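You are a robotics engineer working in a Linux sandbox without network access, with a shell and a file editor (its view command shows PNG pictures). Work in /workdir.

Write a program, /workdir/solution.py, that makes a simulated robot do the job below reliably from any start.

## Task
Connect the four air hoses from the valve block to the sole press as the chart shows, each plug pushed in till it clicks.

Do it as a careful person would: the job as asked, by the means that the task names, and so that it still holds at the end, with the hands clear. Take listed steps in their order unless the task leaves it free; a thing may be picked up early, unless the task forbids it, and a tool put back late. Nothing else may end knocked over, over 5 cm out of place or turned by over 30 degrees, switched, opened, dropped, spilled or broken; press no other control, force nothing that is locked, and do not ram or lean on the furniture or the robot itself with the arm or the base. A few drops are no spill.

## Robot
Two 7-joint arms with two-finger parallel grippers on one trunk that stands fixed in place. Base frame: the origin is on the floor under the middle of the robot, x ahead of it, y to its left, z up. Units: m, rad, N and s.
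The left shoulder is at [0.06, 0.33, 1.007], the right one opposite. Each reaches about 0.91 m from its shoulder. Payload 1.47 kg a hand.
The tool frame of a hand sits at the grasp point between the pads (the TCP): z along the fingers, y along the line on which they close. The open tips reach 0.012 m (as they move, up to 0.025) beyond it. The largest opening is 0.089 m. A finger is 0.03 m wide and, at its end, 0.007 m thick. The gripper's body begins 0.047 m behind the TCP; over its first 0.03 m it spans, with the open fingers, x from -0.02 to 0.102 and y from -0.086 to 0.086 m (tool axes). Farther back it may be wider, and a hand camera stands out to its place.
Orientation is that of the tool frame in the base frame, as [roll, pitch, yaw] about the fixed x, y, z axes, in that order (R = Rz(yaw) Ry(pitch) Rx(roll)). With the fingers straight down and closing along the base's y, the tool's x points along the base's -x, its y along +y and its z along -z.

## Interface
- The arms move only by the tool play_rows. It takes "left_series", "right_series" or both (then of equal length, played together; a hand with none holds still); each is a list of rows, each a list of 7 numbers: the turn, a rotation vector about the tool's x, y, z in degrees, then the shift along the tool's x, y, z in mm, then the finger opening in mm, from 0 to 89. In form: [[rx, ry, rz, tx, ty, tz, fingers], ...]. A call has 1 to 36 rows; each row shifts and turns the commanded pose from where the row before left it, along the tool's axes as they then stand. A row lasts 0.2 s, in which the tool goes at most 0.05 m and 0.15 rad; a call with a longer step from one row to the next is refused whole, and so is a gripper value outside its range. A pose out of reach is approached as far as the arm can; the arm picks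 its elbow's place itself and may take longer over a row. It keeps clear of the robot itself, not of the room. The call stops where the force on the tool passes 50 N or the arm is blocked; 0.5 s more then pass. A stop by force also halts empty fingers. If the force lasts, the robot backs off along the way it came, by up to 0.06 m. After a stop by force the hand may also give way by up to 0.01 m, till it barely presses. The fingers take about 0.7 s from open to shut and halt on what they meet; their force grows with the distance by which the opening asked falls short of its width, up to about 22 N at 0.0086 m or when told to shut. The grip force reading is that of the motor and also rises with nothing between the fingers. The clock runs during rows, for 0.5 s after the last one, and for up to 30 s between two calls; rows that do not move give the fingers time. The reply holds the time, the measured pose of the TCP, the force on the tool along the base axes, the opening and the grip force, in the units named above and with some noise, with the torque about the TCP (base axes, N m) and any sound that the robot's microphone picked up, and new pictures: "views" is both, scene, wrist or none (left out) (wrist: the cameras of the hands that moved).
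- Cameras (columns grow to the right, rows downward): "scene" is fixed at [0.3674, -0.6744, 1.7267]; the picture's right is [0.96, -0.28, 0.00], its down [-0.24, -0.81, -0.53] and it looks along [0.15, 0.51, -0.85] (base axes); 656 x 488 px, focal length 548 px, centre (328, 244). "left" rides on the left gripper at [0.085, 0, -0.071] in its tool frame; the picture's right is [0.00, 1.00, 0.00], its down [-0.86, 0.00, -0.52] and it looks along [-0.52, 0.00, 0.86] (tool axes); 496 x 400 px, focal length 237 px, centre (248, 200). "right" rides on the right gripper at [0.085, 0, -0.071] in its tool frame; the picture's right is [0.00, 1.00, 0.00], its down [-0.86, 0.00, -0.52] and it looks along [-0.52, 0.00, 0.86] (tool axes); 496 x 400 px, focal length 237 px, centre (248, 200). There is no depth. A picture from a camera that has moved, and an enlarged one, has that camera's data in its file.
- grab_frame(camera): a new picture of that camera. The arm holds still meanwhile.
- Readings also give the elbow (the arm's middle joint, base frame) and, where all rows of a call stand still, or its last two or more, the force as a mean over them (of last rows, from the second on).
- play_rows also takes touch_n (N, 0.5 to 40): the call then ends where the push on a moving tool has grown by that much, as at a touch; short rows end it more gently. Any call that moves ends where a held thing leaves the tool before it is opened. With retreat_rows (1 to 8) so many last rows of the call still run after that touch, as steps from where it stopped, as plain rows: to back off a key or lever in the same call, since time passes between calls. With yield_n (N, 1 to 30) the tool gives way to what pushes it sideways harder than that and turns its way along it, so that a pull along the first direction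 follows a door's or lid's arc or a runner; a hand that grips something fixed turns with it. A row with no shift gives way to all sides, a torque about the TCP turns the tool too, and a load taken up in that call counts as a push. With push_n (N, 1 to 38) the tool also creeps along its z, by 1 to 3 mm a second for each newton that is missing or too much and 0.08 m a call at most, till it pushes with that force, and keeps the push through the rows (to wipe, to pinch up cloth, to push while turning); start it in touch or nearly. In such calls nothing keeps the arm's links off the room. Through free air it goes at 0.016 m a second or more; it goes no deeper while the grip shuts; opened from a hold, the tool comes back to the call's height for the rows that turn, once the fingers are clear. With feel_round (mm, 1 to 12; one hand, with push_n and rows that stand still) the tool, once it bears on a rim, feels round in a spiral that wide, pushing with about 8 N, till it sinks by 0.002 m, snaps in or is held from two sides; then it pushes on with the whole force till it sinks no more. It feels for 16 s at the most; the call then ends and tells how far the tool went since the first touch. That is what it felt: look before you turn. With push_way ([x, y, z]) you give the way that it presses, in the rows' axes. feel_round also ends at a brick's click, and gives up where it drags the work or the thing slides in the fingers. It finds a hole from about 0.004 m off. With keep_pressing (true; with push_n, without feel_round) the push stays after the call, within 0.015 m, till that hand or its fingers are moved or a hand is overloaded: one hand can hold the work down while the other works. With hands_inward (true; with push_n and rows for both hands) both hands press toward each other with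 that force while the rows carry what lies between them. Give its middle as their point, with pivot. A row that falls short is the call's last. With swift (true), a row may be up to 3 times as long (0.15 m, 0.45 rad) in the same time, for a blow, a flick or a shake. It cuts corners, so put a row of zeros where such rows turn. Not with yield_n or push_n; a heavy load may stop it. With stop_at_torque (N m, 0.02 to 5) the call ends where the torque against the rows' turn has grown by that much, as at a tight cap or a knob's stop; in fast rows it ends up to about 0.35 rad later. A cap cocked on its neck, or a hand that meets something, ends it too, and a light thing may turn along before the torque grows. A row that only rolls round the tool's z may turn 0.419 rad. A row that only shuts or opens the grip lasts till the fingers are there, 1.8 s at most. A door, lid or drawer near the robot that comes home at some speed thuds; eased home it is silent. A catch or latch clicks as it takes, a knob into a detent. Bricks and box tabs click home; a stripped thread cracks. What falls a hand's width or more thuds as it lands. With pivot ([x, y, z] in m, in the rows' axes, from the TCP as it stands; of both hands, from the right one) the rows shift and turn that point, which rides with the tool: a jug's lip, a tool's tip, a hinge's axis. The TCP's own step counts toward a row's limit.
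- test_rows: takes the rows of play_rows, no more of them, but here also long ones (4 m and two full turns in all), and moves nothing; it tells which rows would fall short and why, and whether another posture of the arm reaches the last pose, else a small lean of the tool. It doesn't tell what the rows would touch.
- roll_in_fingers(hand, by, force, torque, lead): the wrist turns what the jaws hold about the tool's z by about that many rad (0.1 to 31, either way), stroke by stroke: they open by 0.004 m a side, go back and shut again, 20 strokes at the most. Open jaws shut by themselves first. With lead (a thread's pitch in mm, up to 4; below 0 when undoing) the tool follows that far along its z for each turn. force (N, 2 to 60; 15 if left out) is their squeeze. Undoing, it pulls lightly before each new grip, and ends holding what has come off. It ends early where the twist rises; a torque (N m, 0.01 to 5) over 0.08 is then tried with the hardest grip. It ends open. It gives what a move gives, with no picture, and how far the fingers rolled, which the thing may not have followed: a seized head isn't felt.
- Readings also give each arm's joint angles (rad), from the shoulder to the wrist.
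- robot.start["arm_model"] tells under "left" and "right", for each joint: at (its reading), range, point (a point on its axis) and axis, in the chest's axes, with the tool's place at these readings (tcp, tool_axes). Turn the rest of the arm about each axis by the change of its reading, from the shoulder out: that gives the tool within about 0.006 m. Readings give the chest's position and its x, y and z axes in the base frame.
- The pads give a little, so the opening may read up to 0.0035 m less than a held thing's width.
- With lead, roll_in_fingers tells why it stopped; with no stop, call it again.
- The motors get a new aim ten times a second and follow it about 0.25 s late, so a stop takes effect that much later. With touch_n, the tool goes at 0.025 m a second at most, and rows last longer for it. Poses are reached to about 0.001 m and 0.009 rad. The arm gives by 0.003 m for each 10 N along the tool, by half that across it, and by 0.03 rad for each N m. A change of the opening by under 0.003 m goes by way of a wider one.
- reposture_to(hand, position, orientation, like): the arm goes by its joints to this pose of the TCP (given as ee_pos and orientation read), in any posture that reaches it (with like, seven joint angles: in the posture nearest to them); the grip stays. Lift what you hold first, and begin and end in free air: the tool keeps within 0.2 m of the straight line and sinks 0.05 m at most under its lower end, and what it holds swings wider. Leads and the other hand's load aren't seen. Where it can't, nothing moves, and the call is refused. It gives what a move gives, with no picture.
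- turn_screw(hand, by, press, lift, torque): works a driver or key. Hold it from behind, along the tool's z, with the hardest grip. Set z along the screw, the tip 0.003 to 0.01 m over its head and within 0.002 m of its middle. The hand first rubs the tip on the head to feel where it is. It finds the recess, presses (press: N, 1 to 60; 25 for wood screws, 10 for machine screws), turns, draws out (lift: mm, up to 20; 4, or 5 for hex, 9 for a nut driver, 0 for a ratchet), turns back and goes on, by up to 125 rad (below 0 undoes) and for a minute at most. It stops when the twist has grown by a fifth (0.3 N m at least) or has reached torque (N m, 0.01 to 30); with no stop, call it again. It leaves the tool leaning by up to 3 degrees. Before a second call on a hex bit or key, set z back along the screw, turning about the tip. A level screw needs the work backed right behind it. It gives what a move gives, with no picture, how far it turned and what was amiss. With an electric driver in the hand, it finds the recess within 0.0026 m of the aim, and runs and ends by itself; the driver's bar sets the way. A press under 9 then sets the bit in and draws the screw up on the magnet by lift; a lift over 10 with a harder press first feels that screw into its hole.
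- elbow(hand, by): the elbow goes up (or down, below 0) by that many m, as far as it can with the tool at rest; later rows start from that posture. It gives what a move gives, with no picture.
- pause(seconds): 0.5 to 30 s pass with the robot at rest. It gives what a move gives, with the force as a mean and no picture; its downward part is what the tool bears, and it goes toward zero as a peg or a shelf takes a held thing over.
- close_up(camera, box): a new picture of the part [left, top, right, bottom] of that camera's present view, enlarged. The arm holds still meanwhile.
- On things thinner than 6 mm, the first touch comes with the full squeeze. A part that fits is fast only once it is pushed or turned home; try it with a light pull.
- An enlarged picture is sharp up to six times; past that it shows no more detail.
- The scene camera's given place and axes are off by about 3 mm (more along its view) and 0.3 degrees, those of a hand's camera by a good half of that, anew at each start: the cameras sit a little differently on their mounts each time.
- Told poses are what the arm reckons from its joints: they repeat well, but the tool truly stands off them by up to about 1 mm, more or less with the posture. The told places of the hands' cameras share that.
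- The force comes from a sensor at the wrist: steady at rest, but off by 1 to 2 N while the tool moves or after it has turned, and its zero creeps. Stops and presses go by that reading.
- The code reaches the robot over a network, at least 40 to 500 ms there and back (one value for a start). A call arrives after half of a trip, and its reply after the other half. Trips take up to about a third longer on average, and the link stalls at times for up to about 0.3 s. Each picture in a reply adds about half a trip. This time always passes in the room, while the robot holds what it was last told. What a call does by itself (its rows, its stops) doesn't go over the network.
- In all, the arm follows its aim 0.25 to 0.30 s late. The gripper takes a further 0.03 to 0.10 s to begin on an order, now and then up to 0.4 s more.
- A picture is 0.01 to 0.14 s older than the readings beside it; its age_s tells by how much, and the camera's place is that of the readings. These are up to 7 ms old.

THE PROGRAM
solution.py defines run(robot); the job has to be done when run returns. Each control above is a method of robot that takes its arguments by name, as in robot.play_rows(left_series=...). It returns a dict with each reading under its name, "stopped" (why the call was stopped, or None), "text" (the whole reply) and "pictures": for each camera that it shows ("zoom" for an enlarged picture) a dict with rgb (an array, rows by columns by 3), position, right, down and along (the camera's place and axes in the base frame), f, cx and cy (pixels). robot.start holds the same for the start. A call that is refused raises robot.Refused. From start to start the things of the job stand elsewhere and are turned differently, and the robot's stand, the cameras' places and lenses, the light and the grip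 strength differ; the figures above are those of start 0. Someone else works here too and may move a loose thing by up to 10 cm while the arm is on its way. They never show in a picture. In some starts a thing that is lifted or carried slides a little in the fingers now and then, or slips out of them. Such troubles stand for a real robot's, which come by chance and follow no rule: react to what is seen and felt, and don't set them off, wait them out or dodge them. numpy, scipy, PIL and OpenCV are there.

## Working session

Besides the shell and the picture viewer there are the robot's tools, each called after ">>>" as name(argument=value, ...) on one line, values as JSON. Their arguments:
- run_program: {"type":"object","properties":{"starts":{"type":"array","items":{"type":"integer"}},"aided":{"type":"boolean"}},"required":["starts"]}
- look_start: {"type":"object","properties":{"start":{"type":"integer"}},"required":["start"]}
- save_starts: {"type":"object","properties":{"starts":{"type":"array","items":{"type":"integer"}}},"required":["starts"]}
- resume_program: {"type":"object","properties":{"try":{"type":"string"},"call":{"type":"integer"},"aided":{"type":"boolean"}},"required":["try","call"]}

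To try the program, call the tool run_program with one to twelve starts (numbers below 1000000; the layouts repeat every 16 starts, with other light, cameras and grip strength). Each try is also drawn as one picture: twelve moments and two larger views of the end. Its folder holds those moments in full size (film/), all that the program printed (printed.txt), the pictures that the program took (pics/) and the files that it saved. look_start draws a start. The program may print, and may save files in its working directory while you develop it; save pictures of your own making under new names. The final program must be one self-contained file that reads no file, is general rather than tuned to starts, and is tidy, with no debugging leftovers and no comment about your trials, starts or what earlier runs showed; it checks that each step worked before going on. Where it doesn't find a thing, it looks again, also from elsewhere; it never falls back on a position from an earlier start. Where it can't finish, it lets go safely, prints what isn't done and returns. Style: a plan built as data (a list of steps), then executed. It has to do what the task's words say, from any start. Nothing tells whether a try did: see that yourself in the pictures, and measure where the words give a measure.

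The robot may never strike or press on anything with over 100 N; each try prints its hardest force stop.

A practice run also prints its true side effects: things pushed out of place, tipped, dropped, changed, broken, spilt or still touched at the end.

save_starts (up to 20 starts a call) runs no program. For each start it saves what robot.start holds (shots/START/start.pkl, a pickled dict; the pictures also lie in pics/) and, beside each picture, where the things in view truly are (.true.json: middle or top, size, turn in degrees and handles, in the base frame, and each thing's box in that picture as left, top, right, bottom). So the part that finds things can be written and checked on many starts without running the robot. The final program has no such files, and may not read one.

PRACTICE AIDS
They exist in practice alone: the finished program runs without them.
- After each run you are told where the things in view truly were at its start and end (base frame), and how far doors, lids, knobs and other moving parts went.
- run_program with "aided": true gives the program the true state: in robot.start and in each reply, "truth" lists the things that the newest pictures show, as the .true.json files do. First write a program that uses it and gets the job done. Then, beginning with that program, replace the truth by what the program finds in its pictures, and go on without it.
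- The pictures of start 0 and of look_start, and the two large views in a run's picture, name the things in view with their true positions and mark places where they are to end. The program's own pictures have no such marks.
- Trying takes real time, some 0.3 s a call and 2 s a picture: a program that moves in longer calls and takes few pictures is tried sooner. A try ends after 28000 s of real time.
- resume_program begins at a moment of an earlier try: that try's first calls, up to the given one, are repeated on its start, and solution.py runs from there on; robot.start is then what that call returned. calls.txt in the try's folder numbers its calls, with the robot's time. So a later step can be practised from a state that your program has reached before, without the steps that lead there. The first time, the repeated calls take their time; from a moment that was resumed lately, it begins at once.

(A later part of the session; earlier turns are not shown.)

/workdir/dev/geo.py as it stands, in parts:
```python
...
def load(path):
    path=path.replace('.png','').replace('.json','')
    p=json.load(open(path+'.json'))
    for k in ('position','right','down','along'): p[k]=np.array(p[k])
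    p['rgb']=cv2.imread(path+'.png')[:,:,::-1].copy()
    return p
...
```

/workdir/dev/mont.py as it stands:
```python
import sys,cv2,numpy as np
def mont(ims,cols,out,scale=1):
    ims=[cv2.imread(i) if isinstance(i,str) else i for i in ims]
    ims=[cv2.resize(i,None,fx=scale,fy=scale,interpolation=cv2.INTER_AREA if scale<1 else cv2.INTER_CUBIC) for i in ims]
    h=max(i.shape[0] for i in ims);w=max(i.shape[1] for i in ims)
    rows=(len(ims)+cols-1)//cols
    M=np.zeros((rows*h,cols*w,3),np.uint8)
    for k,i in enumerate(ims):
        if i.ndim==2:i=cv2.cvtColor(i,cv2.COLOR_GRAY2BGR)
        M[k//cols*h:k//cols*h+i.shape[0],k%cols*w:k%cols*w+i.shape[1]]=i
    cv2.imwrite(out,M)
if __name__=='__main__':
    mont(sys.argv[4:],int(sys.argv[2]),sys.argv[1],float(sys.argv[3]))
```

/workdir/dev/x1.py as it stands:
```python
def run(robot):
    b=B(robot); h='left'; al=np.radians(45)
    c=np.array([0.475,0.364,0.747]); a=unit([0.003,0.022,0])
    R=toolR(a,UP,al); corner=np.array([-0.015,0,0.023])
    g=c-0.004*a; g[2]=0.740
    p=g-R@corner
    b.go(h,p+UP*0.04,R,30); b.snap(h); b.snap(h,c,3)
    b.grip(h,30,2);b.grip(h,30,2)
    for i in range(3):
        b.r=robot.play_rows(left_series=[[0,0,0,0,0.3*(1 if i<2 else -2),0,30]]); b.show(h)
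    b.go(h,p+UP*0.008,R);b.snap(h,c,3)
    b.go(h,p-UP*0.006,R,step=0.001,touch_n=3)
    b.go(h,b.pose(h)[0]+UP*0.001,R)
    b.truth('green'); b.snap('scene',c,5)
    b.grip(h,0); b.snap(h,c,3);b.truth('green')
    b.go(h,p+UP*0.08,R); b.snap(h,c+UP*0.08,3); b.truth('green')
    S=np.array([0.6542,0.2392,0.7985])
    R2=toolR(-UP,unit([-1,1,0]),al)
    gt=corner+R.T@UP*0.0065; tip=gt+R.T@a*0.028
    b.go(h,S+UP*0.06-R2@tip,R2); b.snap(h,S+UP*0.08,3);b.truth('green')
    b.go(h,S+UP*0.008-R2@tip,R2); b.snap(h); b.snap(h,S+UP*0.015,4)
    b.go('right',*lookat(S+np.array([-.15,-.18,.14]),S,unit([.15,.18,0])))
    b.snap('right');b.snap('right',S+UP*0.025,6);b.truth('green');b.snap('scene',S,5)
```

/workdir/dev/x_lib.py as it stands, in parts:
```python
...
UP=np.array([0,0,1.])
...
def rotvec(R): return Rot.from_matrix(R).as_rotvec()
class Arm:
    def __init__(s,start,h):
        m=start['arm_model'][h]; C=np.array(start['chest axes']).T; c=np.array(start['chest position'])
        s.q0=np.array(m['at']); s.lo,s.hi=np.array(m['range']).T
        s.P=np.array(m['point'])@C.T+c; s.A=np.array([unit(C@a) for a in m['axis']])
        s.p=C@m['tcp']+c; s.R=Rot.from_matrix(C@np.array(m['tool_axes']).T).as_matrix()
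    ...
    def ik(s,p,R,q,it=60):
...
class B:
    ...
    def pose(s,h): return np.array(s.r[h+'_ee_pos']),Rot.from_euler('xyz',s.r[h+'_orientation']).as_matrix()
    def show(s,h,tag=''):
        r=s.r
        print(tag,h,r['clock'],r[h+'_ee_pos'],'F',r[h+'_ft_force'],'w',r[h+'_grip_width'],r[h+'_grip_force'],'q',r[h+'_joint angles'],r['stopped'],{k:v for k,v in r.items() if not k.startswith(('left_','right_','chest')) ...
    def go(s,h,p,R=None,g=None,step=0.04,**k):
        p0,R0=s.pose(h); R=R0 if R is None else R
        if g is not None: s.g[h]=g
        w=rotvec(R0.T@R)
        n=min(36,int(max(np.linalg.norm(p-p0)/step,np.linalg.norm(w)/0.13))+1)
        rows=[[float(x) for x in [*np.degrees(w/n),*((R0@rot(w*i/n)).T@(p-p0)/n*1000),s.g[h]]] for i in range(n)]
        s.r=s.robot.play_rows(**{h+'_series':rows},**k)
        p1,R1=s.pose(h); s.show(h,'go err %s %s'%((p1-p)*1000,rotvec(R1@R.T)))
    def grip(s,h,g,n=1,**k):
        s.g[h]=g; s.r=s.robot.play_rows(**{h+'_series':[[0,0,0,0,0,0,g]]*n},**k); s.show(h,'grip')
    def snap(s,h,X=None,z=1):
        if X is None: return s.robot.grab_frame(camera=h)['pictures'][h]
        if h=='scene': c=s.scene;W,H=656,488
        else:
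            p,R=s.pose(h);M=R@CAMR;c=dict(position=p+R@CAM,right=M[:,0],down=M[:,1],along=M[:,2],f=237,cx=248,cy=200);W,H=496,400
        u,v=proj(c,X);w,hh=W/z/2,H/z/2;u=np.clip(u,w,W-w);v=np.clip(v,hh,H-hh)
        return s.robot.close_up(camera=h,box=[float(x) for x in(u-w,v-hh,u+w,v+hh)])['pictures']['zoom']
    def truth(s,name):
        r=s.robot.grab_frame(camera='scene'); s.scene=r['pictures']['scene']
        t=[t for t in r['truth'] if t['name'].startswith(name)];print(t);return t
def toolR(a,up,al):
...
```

```bash
cd /workdir; grep -v "^\[" runs/003_start0/printed.txt | cut -c1-360 | head -7
```

```text
go err [-25.8952 -67.3317  97.6299] [-0.179  -0.1522  0.4264] left 4.1 [0.4478, 0.2871, 0.9045] F [1.1, 0.7, 0.9] w 0.0295 0.0 q [2.431, -1.733, -1.101, 2.105, -1.571, 2.663, -3.058] None {'left hand out of reach, approached as far as the arm can': 'row 12 (row 12: joint 7 at its end (1 is at the shoulder); short by 0.029 m and 0.122 rad)', "left joints allo
grip left 6.3 [0.4487, 0.2868, 0.903] F [1.1, 0.4, 0.8] w 0.0295 0.1 q [2.431, -1.733, -1.105, 2.103, -1.574, 2.66, -3.061] None {"left joints allow a turn about the tool's z of": [0.0, -6.109]}
grip left 7.3 [0.4488, 0.2868, 0.9031] F [1.0, 0.5, 1.1] w 0.0295 0.1 q [2.431, -1.733, -1.105, 2.103, -1.576, 2.66, -3.061] None {"left joints allow a turn about the tool's z of": [0.0, -6.109]}
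 left 8.2 [0.4488, 0.2868, 0.9031] F [0.9, 0.2, 0.8] w 0.0295 0.0 q [2.431, -1.733, -1.105, 2.103, -1.576, 2.66, -3.061] None {"left joints allow a turn about the tool's z of": [0.0, -6.109]}
 left 9.0 [0.4487, 0.2869, 0.903] F [1.0, 0.5, 1.0] w 0.0295 0.1 q [2.416, -1.703, -1.124, 2.103, -1.555, 2.63, -3.061] None {"left joints allow a turn about the tool's z of": [0.0, -6.109]}
 left 9.9 [0.4489, 0.2867, 0.9031] F [1.3, 0.5, 1.0] w 0.0295 0.1 q [2.423, -1.717, -1.115, 2.103, -1.564, 2.642, -3.061] None {"left joints allow a turn about the tool's z of": [0.0, -6.109]}
go err [-24.8952 -67.7317 128.2299] [-0.1761 -0.151   0.4279] left 10.8 [0.4488, 0.2867, 0.9031] F [1.3, 0.7, 0.9] w 0.0295 0.0 q [2.423, -1.716, -1.115, 2.103, -1.564, 2.642, -3.061] None {'left hand out of reach, approached as far as the arm can': 'row 1 (row 1: joint 7 at its end (1 is at the shoulder); short by 0.037 m and 0.122 rad)', "left joints allow
```

```bash
cd /workdir; cat >> dev/x_lib.py <<'E'
def best_q(arm,p,R,near=None):
    out=[]
    w=p-R[:,2]*0.25-arm.P[0]
    q1=np.arctan2(w[1],w[0])*arm.A[0][2]
    for q5 in(-1,0,1):
        for q7 in(-2,0,2):
            q=arm.ik(p,R,[q1,.3,0,1.6,q5,1.3,q7])
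            if q is not None: out.append((abs(q[2])+0.2*abs(q[4])+3*max(0,abs(q[6])-2.7)+(q[5]<0)*2,list(q)))
    return min(out)[1] if out else None
def repo(b,h,p,R):
    arm=Arm(b.robot.start if 'arm_model' in b.robot.start else pickle.load(open('/workdir/shots/0/start.pkl','rb')),h)
    q=best_q(arm,p,R); print('like',np.array(q))
    b.r=b.robot.reposture_to(hand=h,position=[float(x) for x in p],orientation=[float(x) for x in Rot.from_matrix(R).as_euler('xyz')],like=[float(x) for x in q])
    p1,R1=b.pose(h); b.show(h,'repo err %s %s'%((p1-p)*1000,rotvec(R1@R.T)))
E
sed -i 's/^    b.go(h,p+UP\*0.04,R,30);/    repo(b,h,p+UP*0.2,R);b.go(h,p+UP*0.04,R,30);/; s/b.go(.right.,\*lookat(S+np.array(\[-.15,-.18,.14\]),S,unit(\[.15,.18,0\])))/repo(b,"right",*lookat(S+np.array([-.2,-.2,.16]),S,unit([-.15,-.15,0])))/' dev/x1.py
sed -i "s/print(t);return t/print([(x['centre'],x.get('tilt'),x.get('corners',[0,0])[:2]) for x in t]);return t/" dev/x_lib.py
cat dev/x_lib.py dev/x1.py > solution.py
```

```text
(no output)
```

>>> run_program(starts=[0], aided=true)

```text
start 0: the program ran to its end; ended at 33 s after 32 calls; force stops 0; side effects: press green hose a is still touched; picture: runs/004_start0/film.png
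truly, at the start (base frame, m): green air hose middle [0.513, 0.108, 0.743]; green hose plug middle [0.475, 0.364, 0.747], turned -6.0 degrees; green hose plug middle [0.55, -0.151, 0.747], turned -8.0 degrees; red air hose middle [0.566, 0.103, 0.743]; red hose plug middle [0.566, 0.3, 0.747], turned -139.0 degrees; red hose plug middle [0.565, -0.095, 0.747], turned -127.0 degrees; blue air hose middle [0.48, 0.001, 0.743]; blue hose plug middle [0.534, 0.293, 0.747], turned 176.0 degrees; blue hose plug middle [0.456, -0.293, 0.747], turned 148.0 degrees; yellow air hose middle [0.523, -0.271, 0.743]; yellow hose plug middle [0.506, -0.064, 0.747], turned -132.0 degrees; yellow hose plug middle [0.539, -0.479, 0.747], turned -146.0 degrees
truly, at the end (base frame, m): green air hose middle [0.567, 0.086, 0.802]; green hose plug middle [0.655, 0.239, 0.831], turned -45.0 degrees; green hose plug middle [0.542, -0.15, 0.747], turned -171.0 degrees; red air hose middle [0.566, 0.103, 0.743]; red hose plug middle [0.566, 0.3, 0.747], turned -139.0 degrees; red hose plug middle [0.565, -0.095, 0.747], turned -127.0 degrees; blue air hose middle [0.511, -0.004, 0.744]; blue hose plug middle [0.536, 0.286, 0.747], turned -170.0 degrees; blue hose plug middle [0.456, -0.293, 0.747], turned 176.0 degrees; yellow air hose middle [0.523, -0.271, 0.743]; yellow hose plug middle [0.506, -0.064, 0.747], turned -158.0 degrees; yellow hose plug middle [0.539, -0.479, 0.747], turned -146.0 degrees; hose chart middle [0.979, 0.032, 0.873], turned -91.0 degrees
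ded pose now lies on the row's line, as far along as the tool got {"left joints allow a turn about the tool's z of": [5.585, -0.524], 'stopped in row 9 (left hand)': "the force on the tool changed by as much as was asked; the commanded pose now lies on the row's line, as far along as the tool got"}
go err [-0.5  0.3 -0.1] [-0.0079 -0.0029 -0.0012] left 17.2 [0.4736, 0.3545, 0.7691] F [0.1, -0.2, 0.1] w 0.0295 0.0 q [0.272, 0.349, -0.009, 2.344, -1.061, 0.922, 2.574] None {"left joints allow a turn about the tool's z of": [5.585, -0.524]}
[([0.513, 0.108, 0.743], None, [[0.552, -0.129, 0.747], [0.472, 0.342, 0.747]]), ([0.475, 0.364, 0.747], 90, [0, 0]), ([0.55, -0.151, 0.747], 90, [0, 0])]
grip left 18.6 [0.4735, 0.3546, 0.769] F [0.0, 0.0, 0.1] w 0.0161 22.0 q [0.272, 0.349, -0.009, 2.344, -1.061, 0.92, 2.576] None {"left joints allow a turn about the tool's z of": [5.585, -0.524]}
[([0.513, 0.108, 0.743], None, [[0.552, -0.129, 0.747], [0.472, 0.342, 0.747]]), ([0.475, 0.364, 0.747], 90, [0, 0]), ([0.55, -0.151, 0.747], 90, [0, 0])]
go err [0.4048 0.6683 0.2299] [ 0.0035 -0.0008  0.0034] left 19.9 [0.4741, 0.3551, 0.8471] F [0.4, 0.0, -0.3] w 0.0161 21.7 q [0.276, 0.143, 0.014, 2.36, -0.942, 1.051, 2.396] None {"left joints allow a turn about the tool's z of": [5.411, -0.698]}
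[([0.508, 0.113, 0.761], None, [[0.55, -0.126, 0.747], [0.472, 0.343, 0.825]]), ([0.476, 0.364, 0.825], 91, [0, 0]), ([0.551, -0.148, 0.747], 90, [0, 0])]
go err [ 0.3038 -0.9038 -0.2569] [-0.0003 -0.0019  0.0009] left 23.8 [0.6401, 0.2527, 0.8919] F [-0.5, 0.6, 0.2] w 0.0161 22.2 q [-0.192, 0.264, 0.253, 2.129, 1.29, 0.461, 1.272] None {"left joints allow a turn about the tool's z of": [4.363, -1.745]}
[([0.579, 0.078, 0.819], None, [[0.658, 0.236, 0.92], [0.656, 0.238, 0.904]]), ([0.656, 0.238, 0.883], 1, [0, 0]), ([0.542, -0.15, 0.747], 90, [0, 0])]
go err [0.3038 0.2962 0.5431] [-0.0003 -0.0019  0.0009] left 25.2 [0.6401, 0.2539, 0.8407] F [0.0, 1.0, 0.4] w 0.0161 21.7 q [-0.204, 0.38, 0.274, 2.107, 1.443, 0.415, 1.077] None {"left joints allow a turn about the tool's z of": [6.109, -1.92]}
like [0.3038 0.52   0.4147 2.3337 3.015  1.252  2.9817]
repo err [ 0.0356 -0.0644 -0.8171] [0.0021 0.0026 0.0032] right 32.4 [0.5061, 0.091, 0.8747] F [0.5, -0.1, -0.2] w 0.0887 0.1 q [0.274, 0.529, 0.442, 2.334, 3.005, 1.25, 2.972] None {}
[([0.567, 0.086, 0.802], None, [[0.658, 0.237, 0.874], [0.655, 0.239, 0.853]]), ([0.655, 0.239, 0.831], 1, [0, 0]), ([0.542, -0.15, 0.747], 90, [0, 0])]
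```

```bash
cd /workdir; head -10 runs/004_start0/printed.txt | cut -c1-200; P=runs/004_start0/pics; python3 dev/mont.py pics/a.png 4 0.9 $(ls $P/*.png | grep -v -e 000_ -e _scene); ls $P/*.png
```

```text
like [ 0.3297 -0.0977 -0.0054  2.28   -0.8152  1.2692  2.1405]
repo err [0.4048 0.1683 0.4299] [-0.0027 -0.0022  0.0032] left 6.0 [0.4741, 0.3546, 0.9673] F [-0.6, -1.1, -0.8] w 0.0887 0.0 q [0.293, -0.096, 0.03, 2.278, -0.812, 1.267, 2.142] None {}
go err [-0.5952 -0.0317 -0.4701] [-0.0005 -0.0011 -0.0034] left 7.7 [0.4731, 0.3544, 0.8064] F [-1.0, -1.0, -1.1] w 0.0295 0.1 q [0.272, 0.243, 0.007, 2.363, -1.005, 0.979, 2.489] None {"left joints a
grip left 9.1 [0.4726, 0.3545, 0.8063] F [-1.0, -0.9, -0.9] w 0.0295 0.1 q [0.271, 0.243, 0.007, 2.365, -1.005, 0.977, 2.487] None {"left joints allow a turn about the tool's z of": [5.585, -0.524]}
grip left 10.2 [0.4727, 0.3545, 0.8063] F [-0.8, -1.0, -0.8] w 0.0295 0.1 q [0.271, 0.243, 0.007, 2.365, -1.005, 0.977, 2.487] None {"left joints allow a turn about the tool's z of": [5.585, -0.524]}
 left 11.1 [0.4727, 0.3545, 0.8063] F [-1.0, -0.9, -0.9] w 0.0295 0.1 q [0.271, 0.243, 0.007, 2.365, -1.005, 0.977, 2.487] None {"left joints allow a turn about the tool's z of": [5.585, -0.524]}
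 left 11.9 [0.4736, 0.3542, 0.8063] F [-1.1, -0.9, -0.9] w 0.0295 0.1 q [0.272, 0.244, 0.007, 2.361, -1.005, 0.977, 2.487] None {"left joints allow a turn about the tool's z of": [5.585, -0.524]}
 left 12.8 [0.4727, 0.3545, 0.8063] F [-0.8, -0.8, -1.1] w 0.0295 0.1 q [0.271, 0.243, 0.007, 2.365, -1.005, 0.977, 2.489] None {"left joints allow a turn about the tool's z of": [5.585, -0.524]}
go err [ 0.5048  0.0683 -0.5701] [ 0.0094  0.0048 -0.0032] left 13.6 [0.4742, 0.3545, 0.7743] F [-0.9, -1.0, -1.1] w 0.0295 0.1 q [0.278, 0.342, -0.003, 2.337, -1.051, 0.948, 2.559] None {"left joints
go err [ 0.4048 -0.2317  7.3299] [ 0.0039  0.002  -0.0017] left 16.3 [0.4741, 0.3542, 0.7682] F [-0.3, -0.2, 0.3] w 0.0295 0.0 q [0.278, 0.36, -0.007, 2.335, -1.059, 0.934, 2.574] stopped in row 9 (le
runs/004_start0/pics/000_left.png
runs/004_start0/pics/000_right.png
runs/004_start0/pics/000_scene.png
runs/004_start0/pics/004_left.png
runs/004_start0/pics/005_zoom.png
runs/004_start0/pics/013_zoom.png
runs/004_start0/pics/017_scene.png
runs/004_start0/pics/018_zoom.png
runs/004_start0/pics/020_zoom.png
runs/004_start0/pics/021_scene.png
runs/004_start0/pics/023_zoom.png
runs/004_start0/pics/024_scene.png
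runs/004_start0/pics/026_zoom.png
runs/004_start0/pics/027_scene.png
runs/004_start0/pics/029_left.png
runs/004_start0/pics/030_zoom.png
runs/004_start0/pics/033_right.png
runs/004_start0/pics/034_zoom.png
runs/004_start0/pics/035_scene.png
runs/004_start0/pics/036_zoom.png
```

View /workdir/pics/a.png

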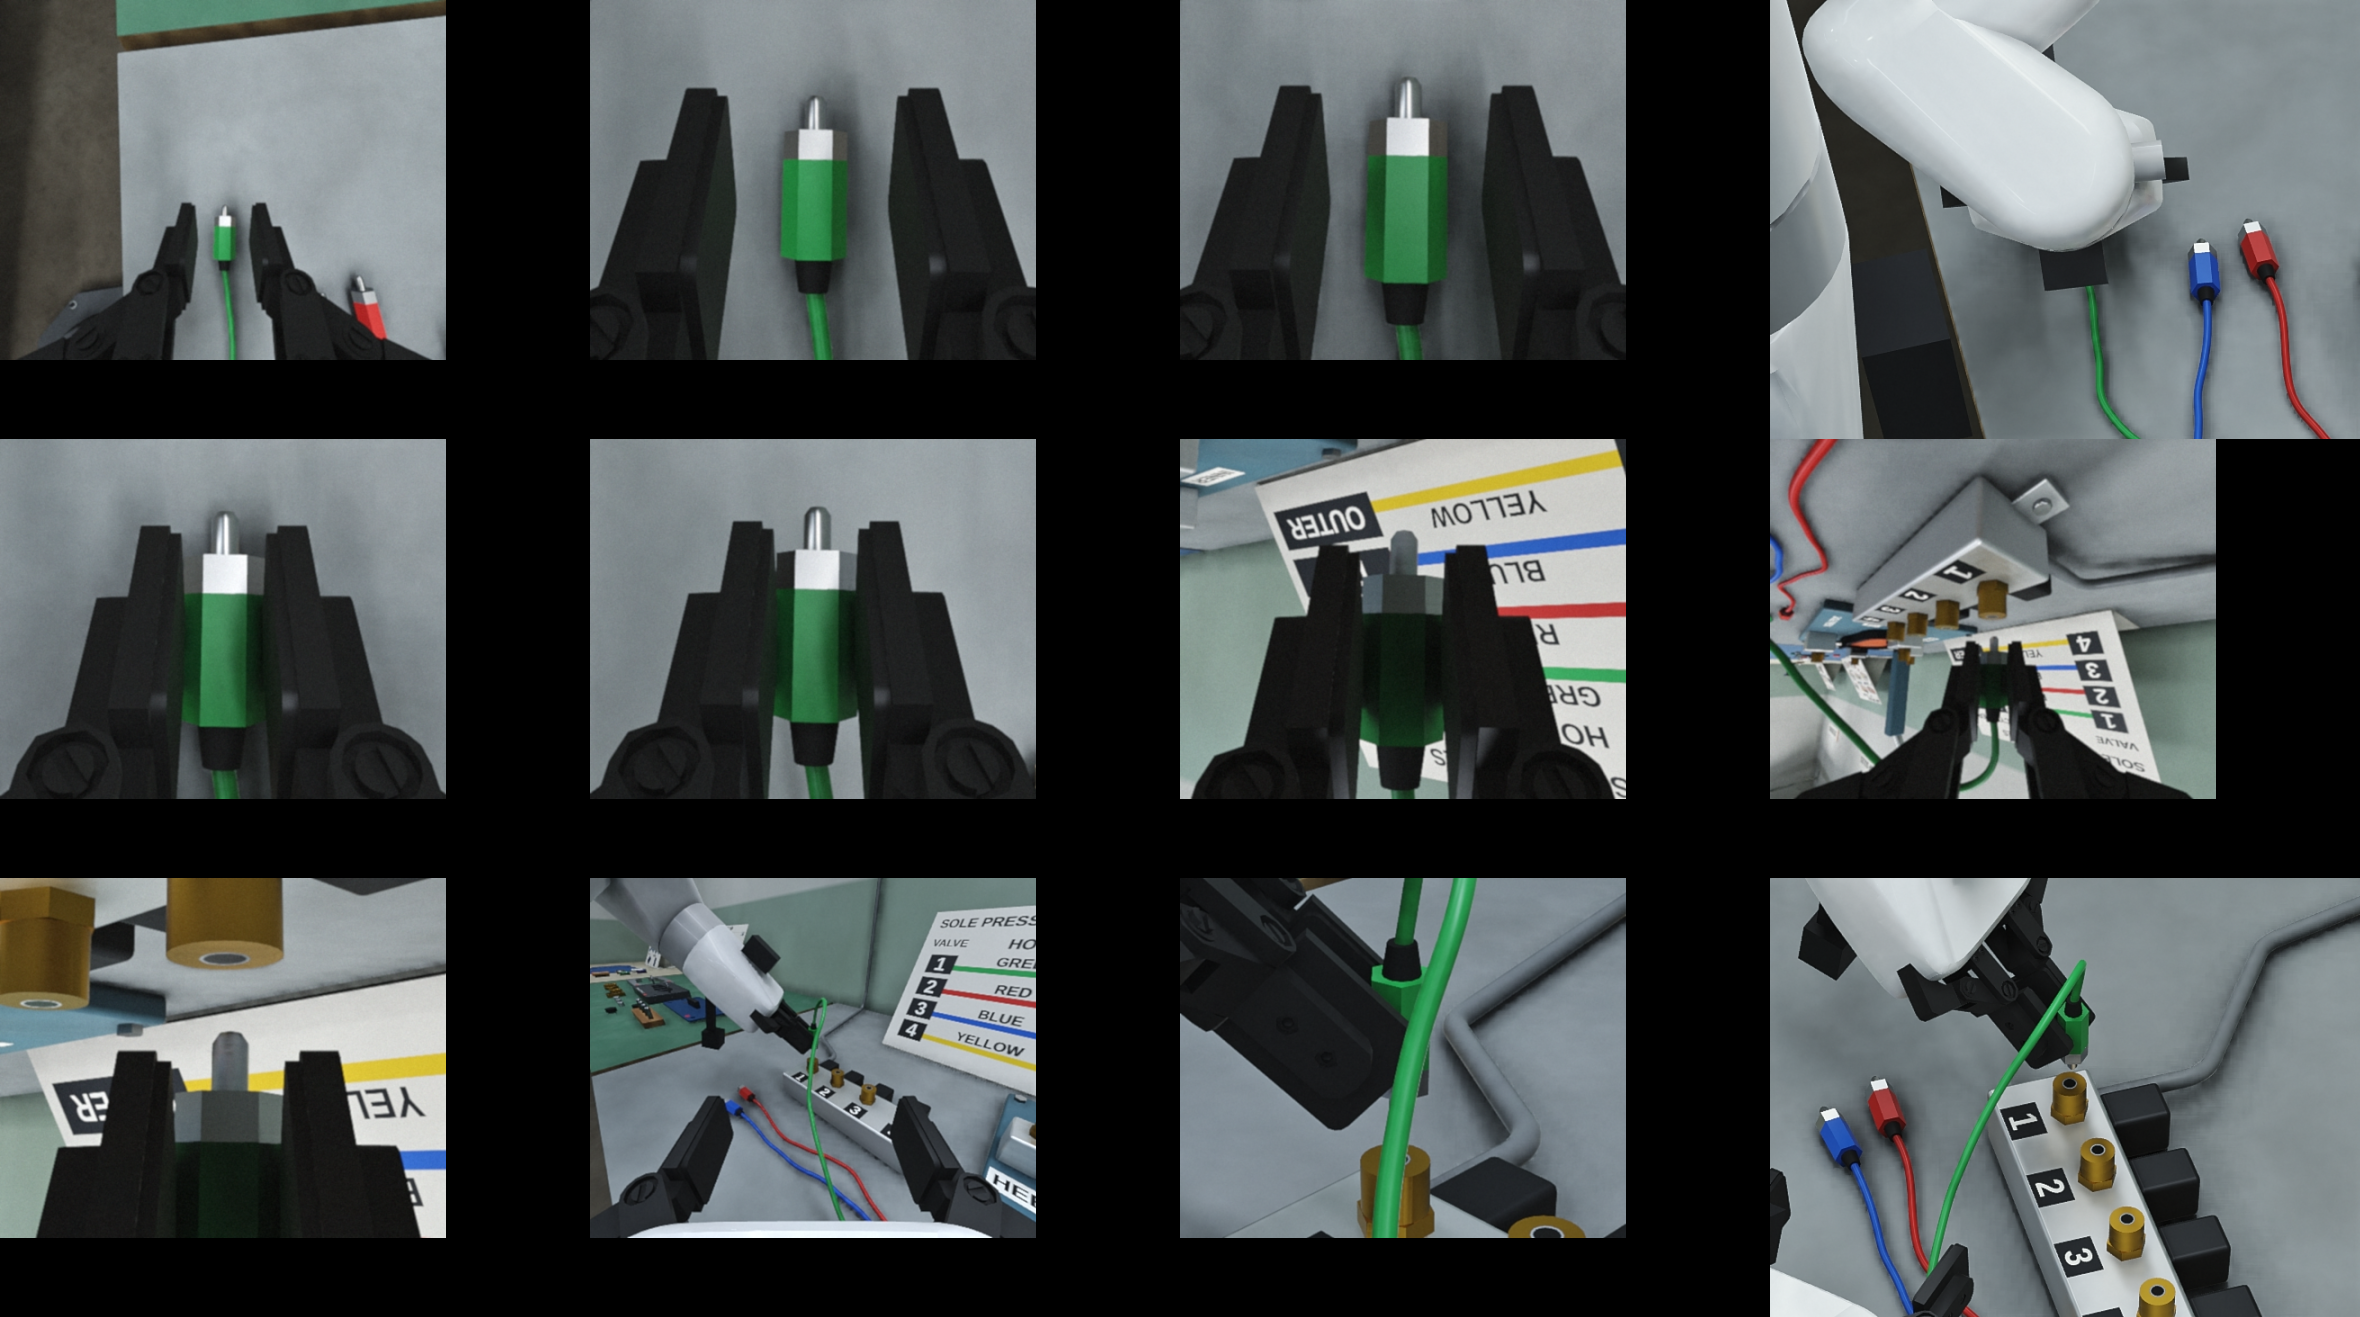

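```bash
cd /workdir; cat > dev/x2.py <<'E'
def run(robot):
    b=B(robot); h='left'; S=np.array([0.6542,0.2392,0.7985])
    p,R=b.pose(h); d=R.T@-UP
    def down(mm,n=1,**k):
        b.r=robot.play_rows(left_series=[[0,0,0,*map(float,d*mm),0]]*n,**k); b.show(h)
    down(1,6)
    for i in range(18):
        down(1)
        if b.r['left_ft_force'][2]>25 or 'click' in b.r['text']: break
    print(b.r['text'])
    b.snap(h,S+UP*0.012,4); b.truth('green');b.snap('scene',S,6)
    for i in range(4): down(-1)
    b.snap(h,S+UP*0.012,4); b.truth('green')
    for i in range(4): down(1)
    b.grip(h,28); b.go(h,b.pose(h)[0]-R[:,2]*0.06); b.snap(h,S+UP*0.02,3); b.truth('green');b.snap('scene',S,4)
E
sed -i "s/and k not in('text'/and 'joints allow' not in k and k not in('text'/" dev/x_lib.py
cat dev/x_lib.py dev/x2.py > solution.py
```

```text
(no output)
```

>>> resume_program(try="004_start0", call=32, aided=true)

```text
start 0: the program ran to its end; ended at 61 s after 37 calls; force stops 0; side effects: none; picture: runs/005_start0/film.png
truly, at the start (base frame, m): green air hose middle [0.513, 0.108, 0.743]; green hose plug middle [0.475, 0.364, 0.747], turned -6.0 degrees; green hose plug middle [0.55, -0.151, 0.747], turned -8.0 degrees; red air hose middle [0.566, 0.103, 0.743]; red hose plug middle [0.566, 0.3, 0.747], turned -139.0 degrees; red hose plug middle [0.565, -0.095, 0.747], turned -127.0 degrees; blue air hose middle [0.48, 0.001, 0.743]; blue hose plug middle [0.534, 0.293, 0.747], turned 176.0 degrees; blue hose plug middle [0.456, -0.293, 0.747], turned 148.0 degrees; yellow air hose middle [0.523, -0.271, 0.743]; yellow hose plug middle [0.506, -0.064, 0.747], turned -132.0 degrees; yellow hose plug middle [0.539, -0.479, 0.747], turned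 -146.0 degrees
truly, at the end (base frame, m): green air hose middle [0.562, 0.085, 0.798]; green hose plug middle [0.655, 0.239, 0.815], turned -45.0 degrees; green hose plug middle [0.533, -0.151, 0.747], turned -172.0 degrees; red air hose middle [0.566, 0.103, 0.743]; red hose plug middle [0.566, 0.3, 0.747], turned -139.0 degrees; red hose plug middle [0.565, -0.095, 0.747], turned -127.0 degrees; blue air hose middle [0.51, -0.004, 0.744]; blue hose plug middle [0.536, 0.286, 0.747], turned -175.0 degrees; blue hose plug middle [0.456, -0.293, 0.747], turned 178.0 degrees; yellow air hose middle [0.523, -0.271, 0.743]; yellow hose plug middle [0.506, -0.064, 0.747], turned -158.0 degrees; yellow hose plug middle [0.539, -0.479, 0.747], turned -146.0 degrees; hose chart middle [0.979, 0.032, 0.873], turned -91.0 degrees
 11.7]
left_torque: [-0.21, -0.08, -0.02]
left_grip_width: 0.0161
left_grip_force: 21.5
left_joint angles: [-0.211, 0.426, 0.279, 2.093, 1.503, 0.41, 0.998]
left_elbow: [0.226, 0.3511, 1.253]
right_ee_pos: [0.5063, 0.0911, 0.8759]
right_orientation: [0.122, -1.543, -2.477]
right_ft_force: [0.2, 0.2, -0.1]
right_torque: [-0.02, -0.01, 0.02]
right_grip_width: 0.0887
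right_grip_force: 0.0
right_joint angles: [0.274, 0.527, 0.442, 2.332, 3.007, 1.248, 2.967]
right_elbow: [0.2351, -0.2571, 1.2359]
left joints allow a turn about the tool's z of: [4.014, -2.094]
chest position: [-0.0002, -0.0001, 1.0069]
chest axes: [[1.0, 0.0, 0.0003], [0.0, 1.0, 0.0001], [-0.0003, -0.0001, 1.0]]
[([0.562, 0.085, 0.798], None, [[0.661, 0.236, 0.857], [0.657, 0.238, 0.836]]), ([0.655, 0.239, 0.815], 4, [0, 0]), ([0.533, -0.151, 0.747], 90, [0, 0])]
 left 51.8 [0.6397, 0.2533, 0.8233] F [-2.8, 1.0, 10.3] w 0.0161 22.1 q [-0.209, 0.426, 0.279, 2.093, 1.501, 0.41, 1.0] None {}
 left 52.7 [0.6397, 0.2533, 0.8233] F [-1.8, 0.5, 8.7] w 0.0161 22.1 q [-0.209, 0.424, 0.279, 2.093, 1.499, 0.408, 1.004] None {}
 left 53.5 [0.6398, 0.2533, 0.8233] F [-1.0, 0.6, 7.0] w 0.0161 21.8 q [-0.208, 0.424, 0.279, 2.093, 1.497, 0.408, 1.007] None {}
 left 54.4 [0.6398, 0.2532, 0.8233] F [-0.3, 0.5, 5.3] w 0.0161 21.9 q [-0.208, 0.424, 0.279, 2.093, 1.496, 0.407, 1.009] None {}
[([0.562, 0.085, 0.798], None, [[0.661, 0.236, 0.857], [0.657, 0.238, 0.836]]), ([0.655, 0.239, 0.815], 4, [0, 0]), ([0.533, -0.151, 0.747], 90, [0, 0])]
 left 55.6 [0.6397, 0.2532, 0.8233] F [-1.2, 0.6, 6.9] w 0.0161 22.2 q [-0.208, 0.424, 0.279, 2.093, 1.497, 0.407, 1.007] None {}
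 left 56.5 [0.6397, 0.2533, 0.8233] F [-2.1, 0.9, 8.6] w 0.0161 22.3 q [-0.209, 0.424, 0.279, 2.093, 1.499, 0.408, 1.004] None {}
 left 57.3 [0.6397, 0.2533, 0.8232] F [-2.9, 0.9, 10.4] w 0.0161 22.2 q [-0.209, 0.426, 0.279, 2.093, 1.501, 0.408, 1.0] None {}
 left 58.2 [0.6397, 0.2533, 0.8232] F [-3.6, 1.1, 11.6] w 0.0161 21.7 q [-0.211, 0.426, 0.279, 2.093, 1.504, 0.41, 0.998] None {}
grip left 59.6 [0.6396, 0.2534, 0.8233] F [-0.4, 0.7, 0.4] w 0.0276 0.1 q [-0.211, 0.424, 0.279, 2.094, 1.506, 0.41, 0.995] None {}
go err [-0.2202  0.5437 -6.3008] [ 0.0034  0.0094 -0.0003] left 60.9 [0.6093, 0.2839, 0.8594] F [-0.4, 0.7, 0.4] w 0.0276 0.1 q [-0.258, 0.253, 0.241, 2.22, 1.401, 0.497, 1.086] None {}
[([0.562, 0.085, 0.798], None, [[0.661, 0.236, 0.857], [0.657, 0.238, 0.836]]), ([0.655, 0.239, 0.815], 4, [0, 0]), ([0.533, -0.151, 0.747], 90, [0, 0])]
```

```bash
cd /workdir; head -22 runs/005_start0/printed.txt | sed 's/ q \[[^]]*\]//' | cut -c1-260; P=runs/005_start0/pics; python3 dev/mont.py pics/a.png 3 0.9 $(ls $P/*.png | grep -v -e 000_ -e _scene | tail -5)
```

```text
 left 35.0 [0.6396, 0.2537, 0.8344] F [-0.5, 0.8, 0.3] w 0.0161 21.9 None {}
 left 35.8 [0.6398, 0.2537, 0.8332] F [-0.2, 0.7, 0.4] w 0.0161 22.2 None {}
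 left 36.7 [0.6395, 0.2538, 0.832] F [-0.2, 0.7, 0.3] w 0.0161 21.7 None {}
 left 37.5 [0.6398, 0.2538, 0.8311] F [0.0, 0.5, 0.4] w 0.0161 21.4 None {}
 left 38.4 [0.6397, 0.2539, 0.8298] F [-0.1, 1.0, -0.1] w 0.0161 21.6 None {}
 left 39.2 [0.64, 0.2536, 0.8291] F [-0.5, 0.9, 0.4] w 0.0161 21.8 None {}
 left 40.1 [0.6394, 0.2538, 0.8282] F [-1.4, 0.9, 1.3] w 0.0161 22.0 None {}
 left 40.9 [0.6394, 0.2538, 0.8278] F [-0.9, 0.9, 1.7] w 0.0161 21.8 None {}
 left 41.8 [0.6395, 0.2537, 0.8273] F [-0.8, 0.9, 2.6] w 0.0161 21.9 None {}
 left 42.6 [0.6395, 0.2536, 0.8263] F [-0.8, 0.9, 3.8] w 0.0161 22.0 None {}
 left 43.6 [0.6397, 0.2536, 0.826] F [-0.7, 0.8, 4.8] w 0.0161 22.3 None {}
 left 44.5 [0.6397, 0.2536, 0.8254] F [-2.1, 1.0, 5.3] w 0.0161 21.8 None {}
 left 45.3 [0.6397, 0.2536, 0.8251] F [-2.2, 0.7, 6.2] w 0.0161 21.9 None {}
 left 46.2 [0.6396, 0.2538, 0.8246] F [-2.9, 0.8, 7.6] w 0.0161 21.4 None {}
 left 47.0 [0.6396, 0.2539, 0.8245] F [-3.0, 0.9, 8.0] w 0.0161 21.9 None {}
 left 47.9 [0.6396, 0.2539, 0.8241] F [-3.9, 1.0, 8.9] w 0.0161 21.9 None {}
 left 48.7 [0.6396, 0.2534, 0.8236] F [-4.5, 1.0, 10.5] w 0.0161 22.1 None {}
 left 49.6 [0.6398, 0.2533, 0.8235] F [-4.7, 1.2, 11.2] w 0.0161 21.8 None {}
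 left 50.5 [0.6397, 0.2533, 0.8233] F [-3.8, 0.8, 11.7] w 0.0161 21.5 None {}
clock: 50.5
left_ee_pos: [0.6397, 0.2533, 0.8233]
left_orientation: [-3.141, 0.792, 2.355]
```

View /workdir/pics/a.png

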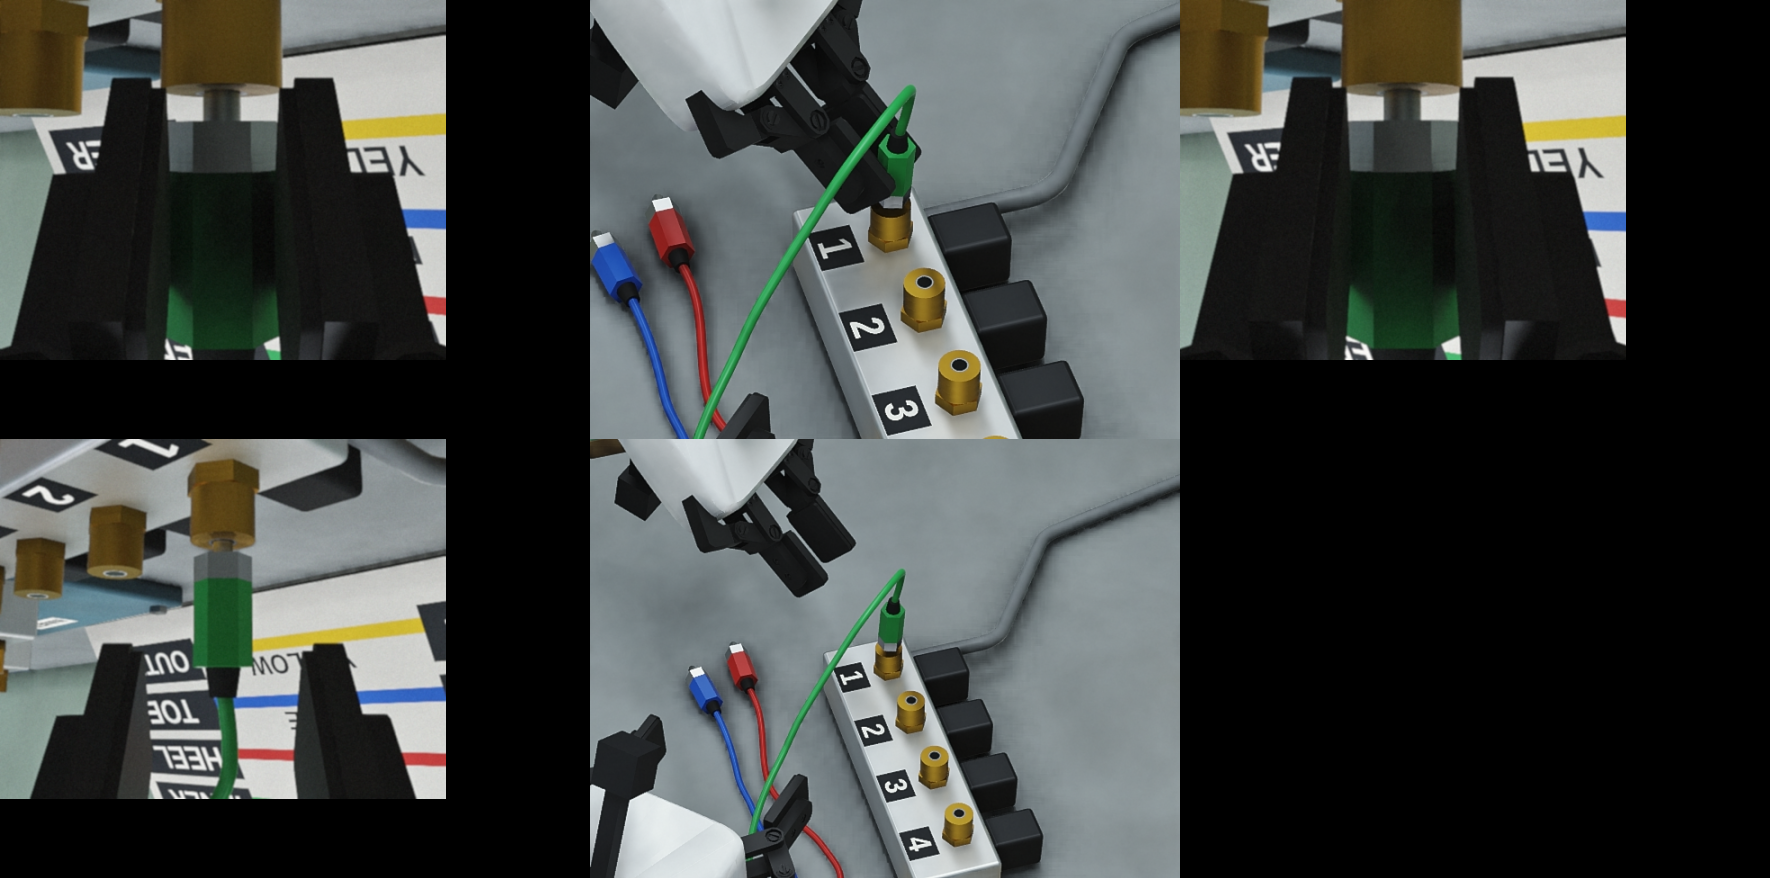

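```bash
cd /workdir; cat > dev/x2.py <<'E'
def run(robot):
    b=B(robot); h='left'; S=np.array([0.6542,0.2392,0.7985])
    p,R=b.pose(h); d=R.T@-UP
    def down(mm,n=1,**k):
        b.r=robot.play_rows(left_series=[[0,0,0,*map(float,d*mm),0]]*n,**k); b.show(h,str(k.get('push_n'))+str(b.r['left_orientation'])+str(b.r['left_torque']))
    down(1,6)
    for F in (8,12,16,20,25):
        down(0,15,push_n=F,push_way=list(map(float,d)));b.truth('green')
    b.snap(h,S+UP*0.012,4); b.snap('scene',S,6)
    for i in range(6): down(-2)
    b.snap(h,S+UP*0.012,4); b.truth('green')
    b.grip(h,28); b.go(h,b.pose(h)[0]-R[:,2]*0.06); b.snap(h,S+UP*0.02,3); b.truth('green');b.snap('scene',S,4)
E
cat dev/x_lib.py dev/x2.py > solution.py
```

```text
(no output)
```

>>> resume_program(try="004_start0", call=32, aided=true)

```text
start 0: the program ran to its end; ended at 64 s after 26 calls; force stops 0; side effects: none; picture: runs/006_start0/film.png
truly, at the start (base frame, m): green air hose middle [0.513, 0.108, 0.743]; green hose plug middle [0.475, 0.364, 0.747], turned -6.0 degrees; green hose plug middle [0.55, -0.151, 0.747], turned -8.0 degrees; red air hose middle [0.566, 0.103, 0.743]; red hose plug middle [0.566, 0.3, 0.747], turned -139.0 degrees; red hose plug middle [0.565, -0.095, 0.747], turned -127.0 degrees; blue air hose middle [0.48, 0.001, 0.743]; blue hose plug middle [0.534, 0.293, 0.747], turned 176.0 degrees; blue hose plug middle [0.456, -0.293, 0.747], turned 148.0 degrees; yellow air hose middle [0.523, -0.271, 0.743]; yellow hose plug middle [0.506, -0.064, 0.747], turned -132.0 degrees; yellow hose plug middle [0.539, -0.479, 0.747], turned -146.0 degrees
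truly, at the end (base frame, m): green air hose middle [0.561, 0.085, 0.797]; green hose plug middle [0.655, 0.239, 0.815], turned -43.0 degrees; green hose plug middle [0.533, -0.151, 0.747], turned -172.0 degrees; red air hose middle [0.566, 0.103, 0.743]; red hose plug middle [0.566, 0.3, 0.747], turned -139.0 degrees; red hose plug middle [0.565, -0.095, 0.747], turned -127.0 degrees; blue air hose middle [0.51, -0.004, 0.744]; blue hose plug middle [0.536, 0.286, 0.747], turned -174.0 degrees; blue hose plug middle [0.456, -0.293, 0.747], turned 178.0 degrees; yellow air hose middle [0.523, -0.271, 0.743]; yellow hose plug middle [0.506, -0.064, 0.747], turned -158.0 degrees; yellow hose plug middle [0.539, -0.479, 0.747], turned -146.0 degrees; hose chart middle [0.979, 0.032, 0.873], turned -91.0 degrees
1] None {}
[([0.564, 0.083, 0.797], None, [[0.665, 0.232, 0.856], [0.66, 0.235, 0.836]]), ([0.657, 0.237, 0.814], 10, [0, 0]), ([0.533, -0.151, 0.747], 90, [0, 0])]
20[3.137, 0.808, 2.344][-0.42, -0.16, -0.11] left 50.1 [0.6422, 0.2514, 0.8212] F [-5.1, -0.6, 20.6] w 0.0161 22.1 q [-0.216, 0.442, 0.286, 2.08, 1.532, 0.417, 0.96] None {}
[([0.565, 0.082, 0.797], None, [[0.668, 0.23, 0.855], [0.661, 0.233, 0.835]]), ([0.658, 0.237, 0.814], 13, [0, 0]), ([0.533, -0.151, 0.747], 90, [0, 0])]
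25[3.136, 0.811, 2.342][-0.47, -0.19, -0.11] left 54.0 [0.6431, 0.2511, 0.8203] F [-7.0, -0.5, 23.9] w 0.0161 22.3 q [-0.218, 0.445, 0.286, 2.079, 1.538, 0.419, 0.951] None {}
[([0.566, 0.081, 0.797], None, [[0.669, 0.229, 0.854], [0.662, 0.233, 0.834]]), ([0.658, 0.236, 0.813], 15, [0, 0]), ([0.533, -0.151, 0.747], 90, [0, 0])]
None[3.135, 0.813, 2.342][-0.42, -0.19, -0.08] left 55.4 [0.643, 0.2511, 0.8202] F [-4.6, -0.9, 20.3] w 0.0161 22.2 q [-0.218, 0.445, 0.286, 2.079, 1.545, 0.419, 0.944] None {}
None[3.135, 0.813, 2.342][-0.43, -0.25, -0.07] left 56.3 [0.643, 0.2511, 0.8202] F [-4.5, -0.9, 18.8] w 0.0161 22.3 q [-0.218, 0.443, 0.286, 2.079, 1.545, 0.419, 0.944] None {}
None[3.136, 0.812, 2.344][-0.39, -0.25, -0.06] left 57.1 [0.643, 0.251, 0.8203] F [-2.6, -1.2, 15.4] w 0.0161 22.2 q [-0.216, 0.443, 0.286, 2.079, 1.541, 0.417, 0.949] None {}
None[3.136, 0.805, 2.347][-0.36, -0.24, -0.03] left 58.0 [0.643, 0.2509, 0.8204] F [-1.1, -1.5, 12.2] w 0.0161 22.3 q [-0.211, 0.442, 0.284, 2.08, 1.534, 0.41, 0.962] None {}
None[3.136, 0.803, 2.349][-0.34, -0.23, -0.03] left 58.9 [0.6429, 0.2509, 0.8204] F [0.6, -1.5, 9.0] w 0.0161 21.3 q [-0.209, 0.442, 0.284, 2.08, 1.529, 0.408, 0.969] None {}
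None[3.138, 0.799, 2.351][-0.27, -0.21, -0.01] left 59.7 [0.6428, 0.251, 0.8205] F [2.2, -1.8, 5.8] w 0.0161 21.8 q [-0.208, 0.44, 0.283, 2.08, 1.524, 0.407, 0.977] None {}
[([0.566, 0.081, 0.797], None, [[0.669, 0.229, 0.854], [0.662, 0.233, 0.835]]), ([0.658, 0.236, 0.814], 14, [0, 0]), ([0.533, -0.151, 0.747], 90, [0, 0])]
grip left 61.6 [0.6427, 0.251, 0.8205] F [-0.2, 0.5, 0.3] w 0.0276 0.1 q [-0.209, 0.44, 0.283, 2.082, 1.531, 0.408, 0.97] None {}
go err [-2.2202  1.3437 -3.2008] [0.0063 0.0164 0.0027] left 63.5 [0.6104, 0.2823, 0.8597] F [-0.3, 0.8, 0.3] w 0.0276 0.0 q [-0.253, 0.257, 0.241, 2.217, 1.401, 0.494, 1.093] None {}
[([0.561, 0.085, 0.797], None, [[0.658, 0.237, 0.857], [0.655, 0.239, 0.836]]), ([0.655, 0.239, 0.815], 2, [0, 0]), ([0.533, -0.151, 0.747], 90, [0, 0])]
```

```bash
cd /workdir; R=$(ls -d runs/* | tail -1); head -12 $R/printed.txt | sed 's/ q \[[^]]*\]//' | cut -c1-460; P=$R/pics; python3 dev/mont.py pics/a.png 3 0.7 $(ls $P/*.png | grep -v -e 000_ -e _scene | tail -5)
```

```text
None[3.142, 0.786, 2.356][-0.06, -0.01, 0.01] left 35.0 [0.6396, 0.2537, 0.8343] F [-0.3, 0.8, 0.2] w 0.0161 21.9 None {}
8[-3.139, 0.789, 2.356][-0.17, 0.01, -0.05] left 38.6 [0.6399, 0.2534, 0.8243] F [-4.1, 1.3, 8.4] w 0.0161 22.3 None {}
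[([0.562, 0.085, 0.798], None, [[0.66, 0.236, 0.858], [0.657, 0.238, 0.837]]), ([0.655, 0.239, 0.815], 4, [0, 0]), ([0.533, -0.151, 0.747], 90, [0, 0])]
12[3.142, 0.796, 2.351][-0.27, -0.07, -0.08] left 42.5 [0.6408, 0.2528, 0.823] F [-3.6, 0.4, 11.9] w 0.0161 22.0 None {}
[([0.563, 0.084, 0.798], None, [[0.663, 0.234, 0.857], [0.659, 0.236, 0.836]]), ([0.656, 0.238, 0.815], 7, [0, 0]), ([0.533, -0.151, 0.747], 90, [0, 0])]
16[3.14, 0.801, 2.349][-0.31, -0.13, -0.06] left 46.3 [0.6415, 0.2523, 0.8222] F [-4.8, -0.1, 15.6] w 0.0161 21.9 None {}
[([0.564, 0.083, 0.797], None, [[0.665, 0.232, 0.856], [0.66, 0.235, 0.836]]), ([0.657, 0.237, 0.814], 10, [0, 0]), ([0.533, -0.151, 0.747], 90, [0, 0])]
20[3.137, 0.808, 2.344][-0.42, -0.16, -0.11] left 50.1 [0.6422, 0.2514, 0.8212] F [-5.1, -0.6, 20.6] w 0.0161 22.1 None {}
[([0.565, 0.082, 0.797], None, [[0.668, 0.23, 0.855], [0.661, 0.233, 0.835]]), ([0.658, 0.237, 0.814], 13, [0, 0]), ([0.533, -0.151, 0.747], 90, [0, 0])]
25[3.136, 0.811, 2.342][-0.47, -0.19, -0.11] left 54.0 [0.6431, 0.2511, 0.8203] F [-7.0, -0.5, 23.9] w 0.0161 22.3 None {}
[([0.566, 0.081, 0.797], None, [[0.669, 0.229, 0.854], [0.662, 0.233, 0.834]]), ([0.658, 0.236, 0.813], 15, [0, 0]), ([0.533, -0.151, 0.747], 90, [0, 0])]
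None[3.135, 0.813, 2.342][-0.42, -0.19, -0.08] left 55.4 [0.643, 0.2511, 0.8202] F [-4.6, -0.9, 20.3] w 0.0161 22.2 None {}
```

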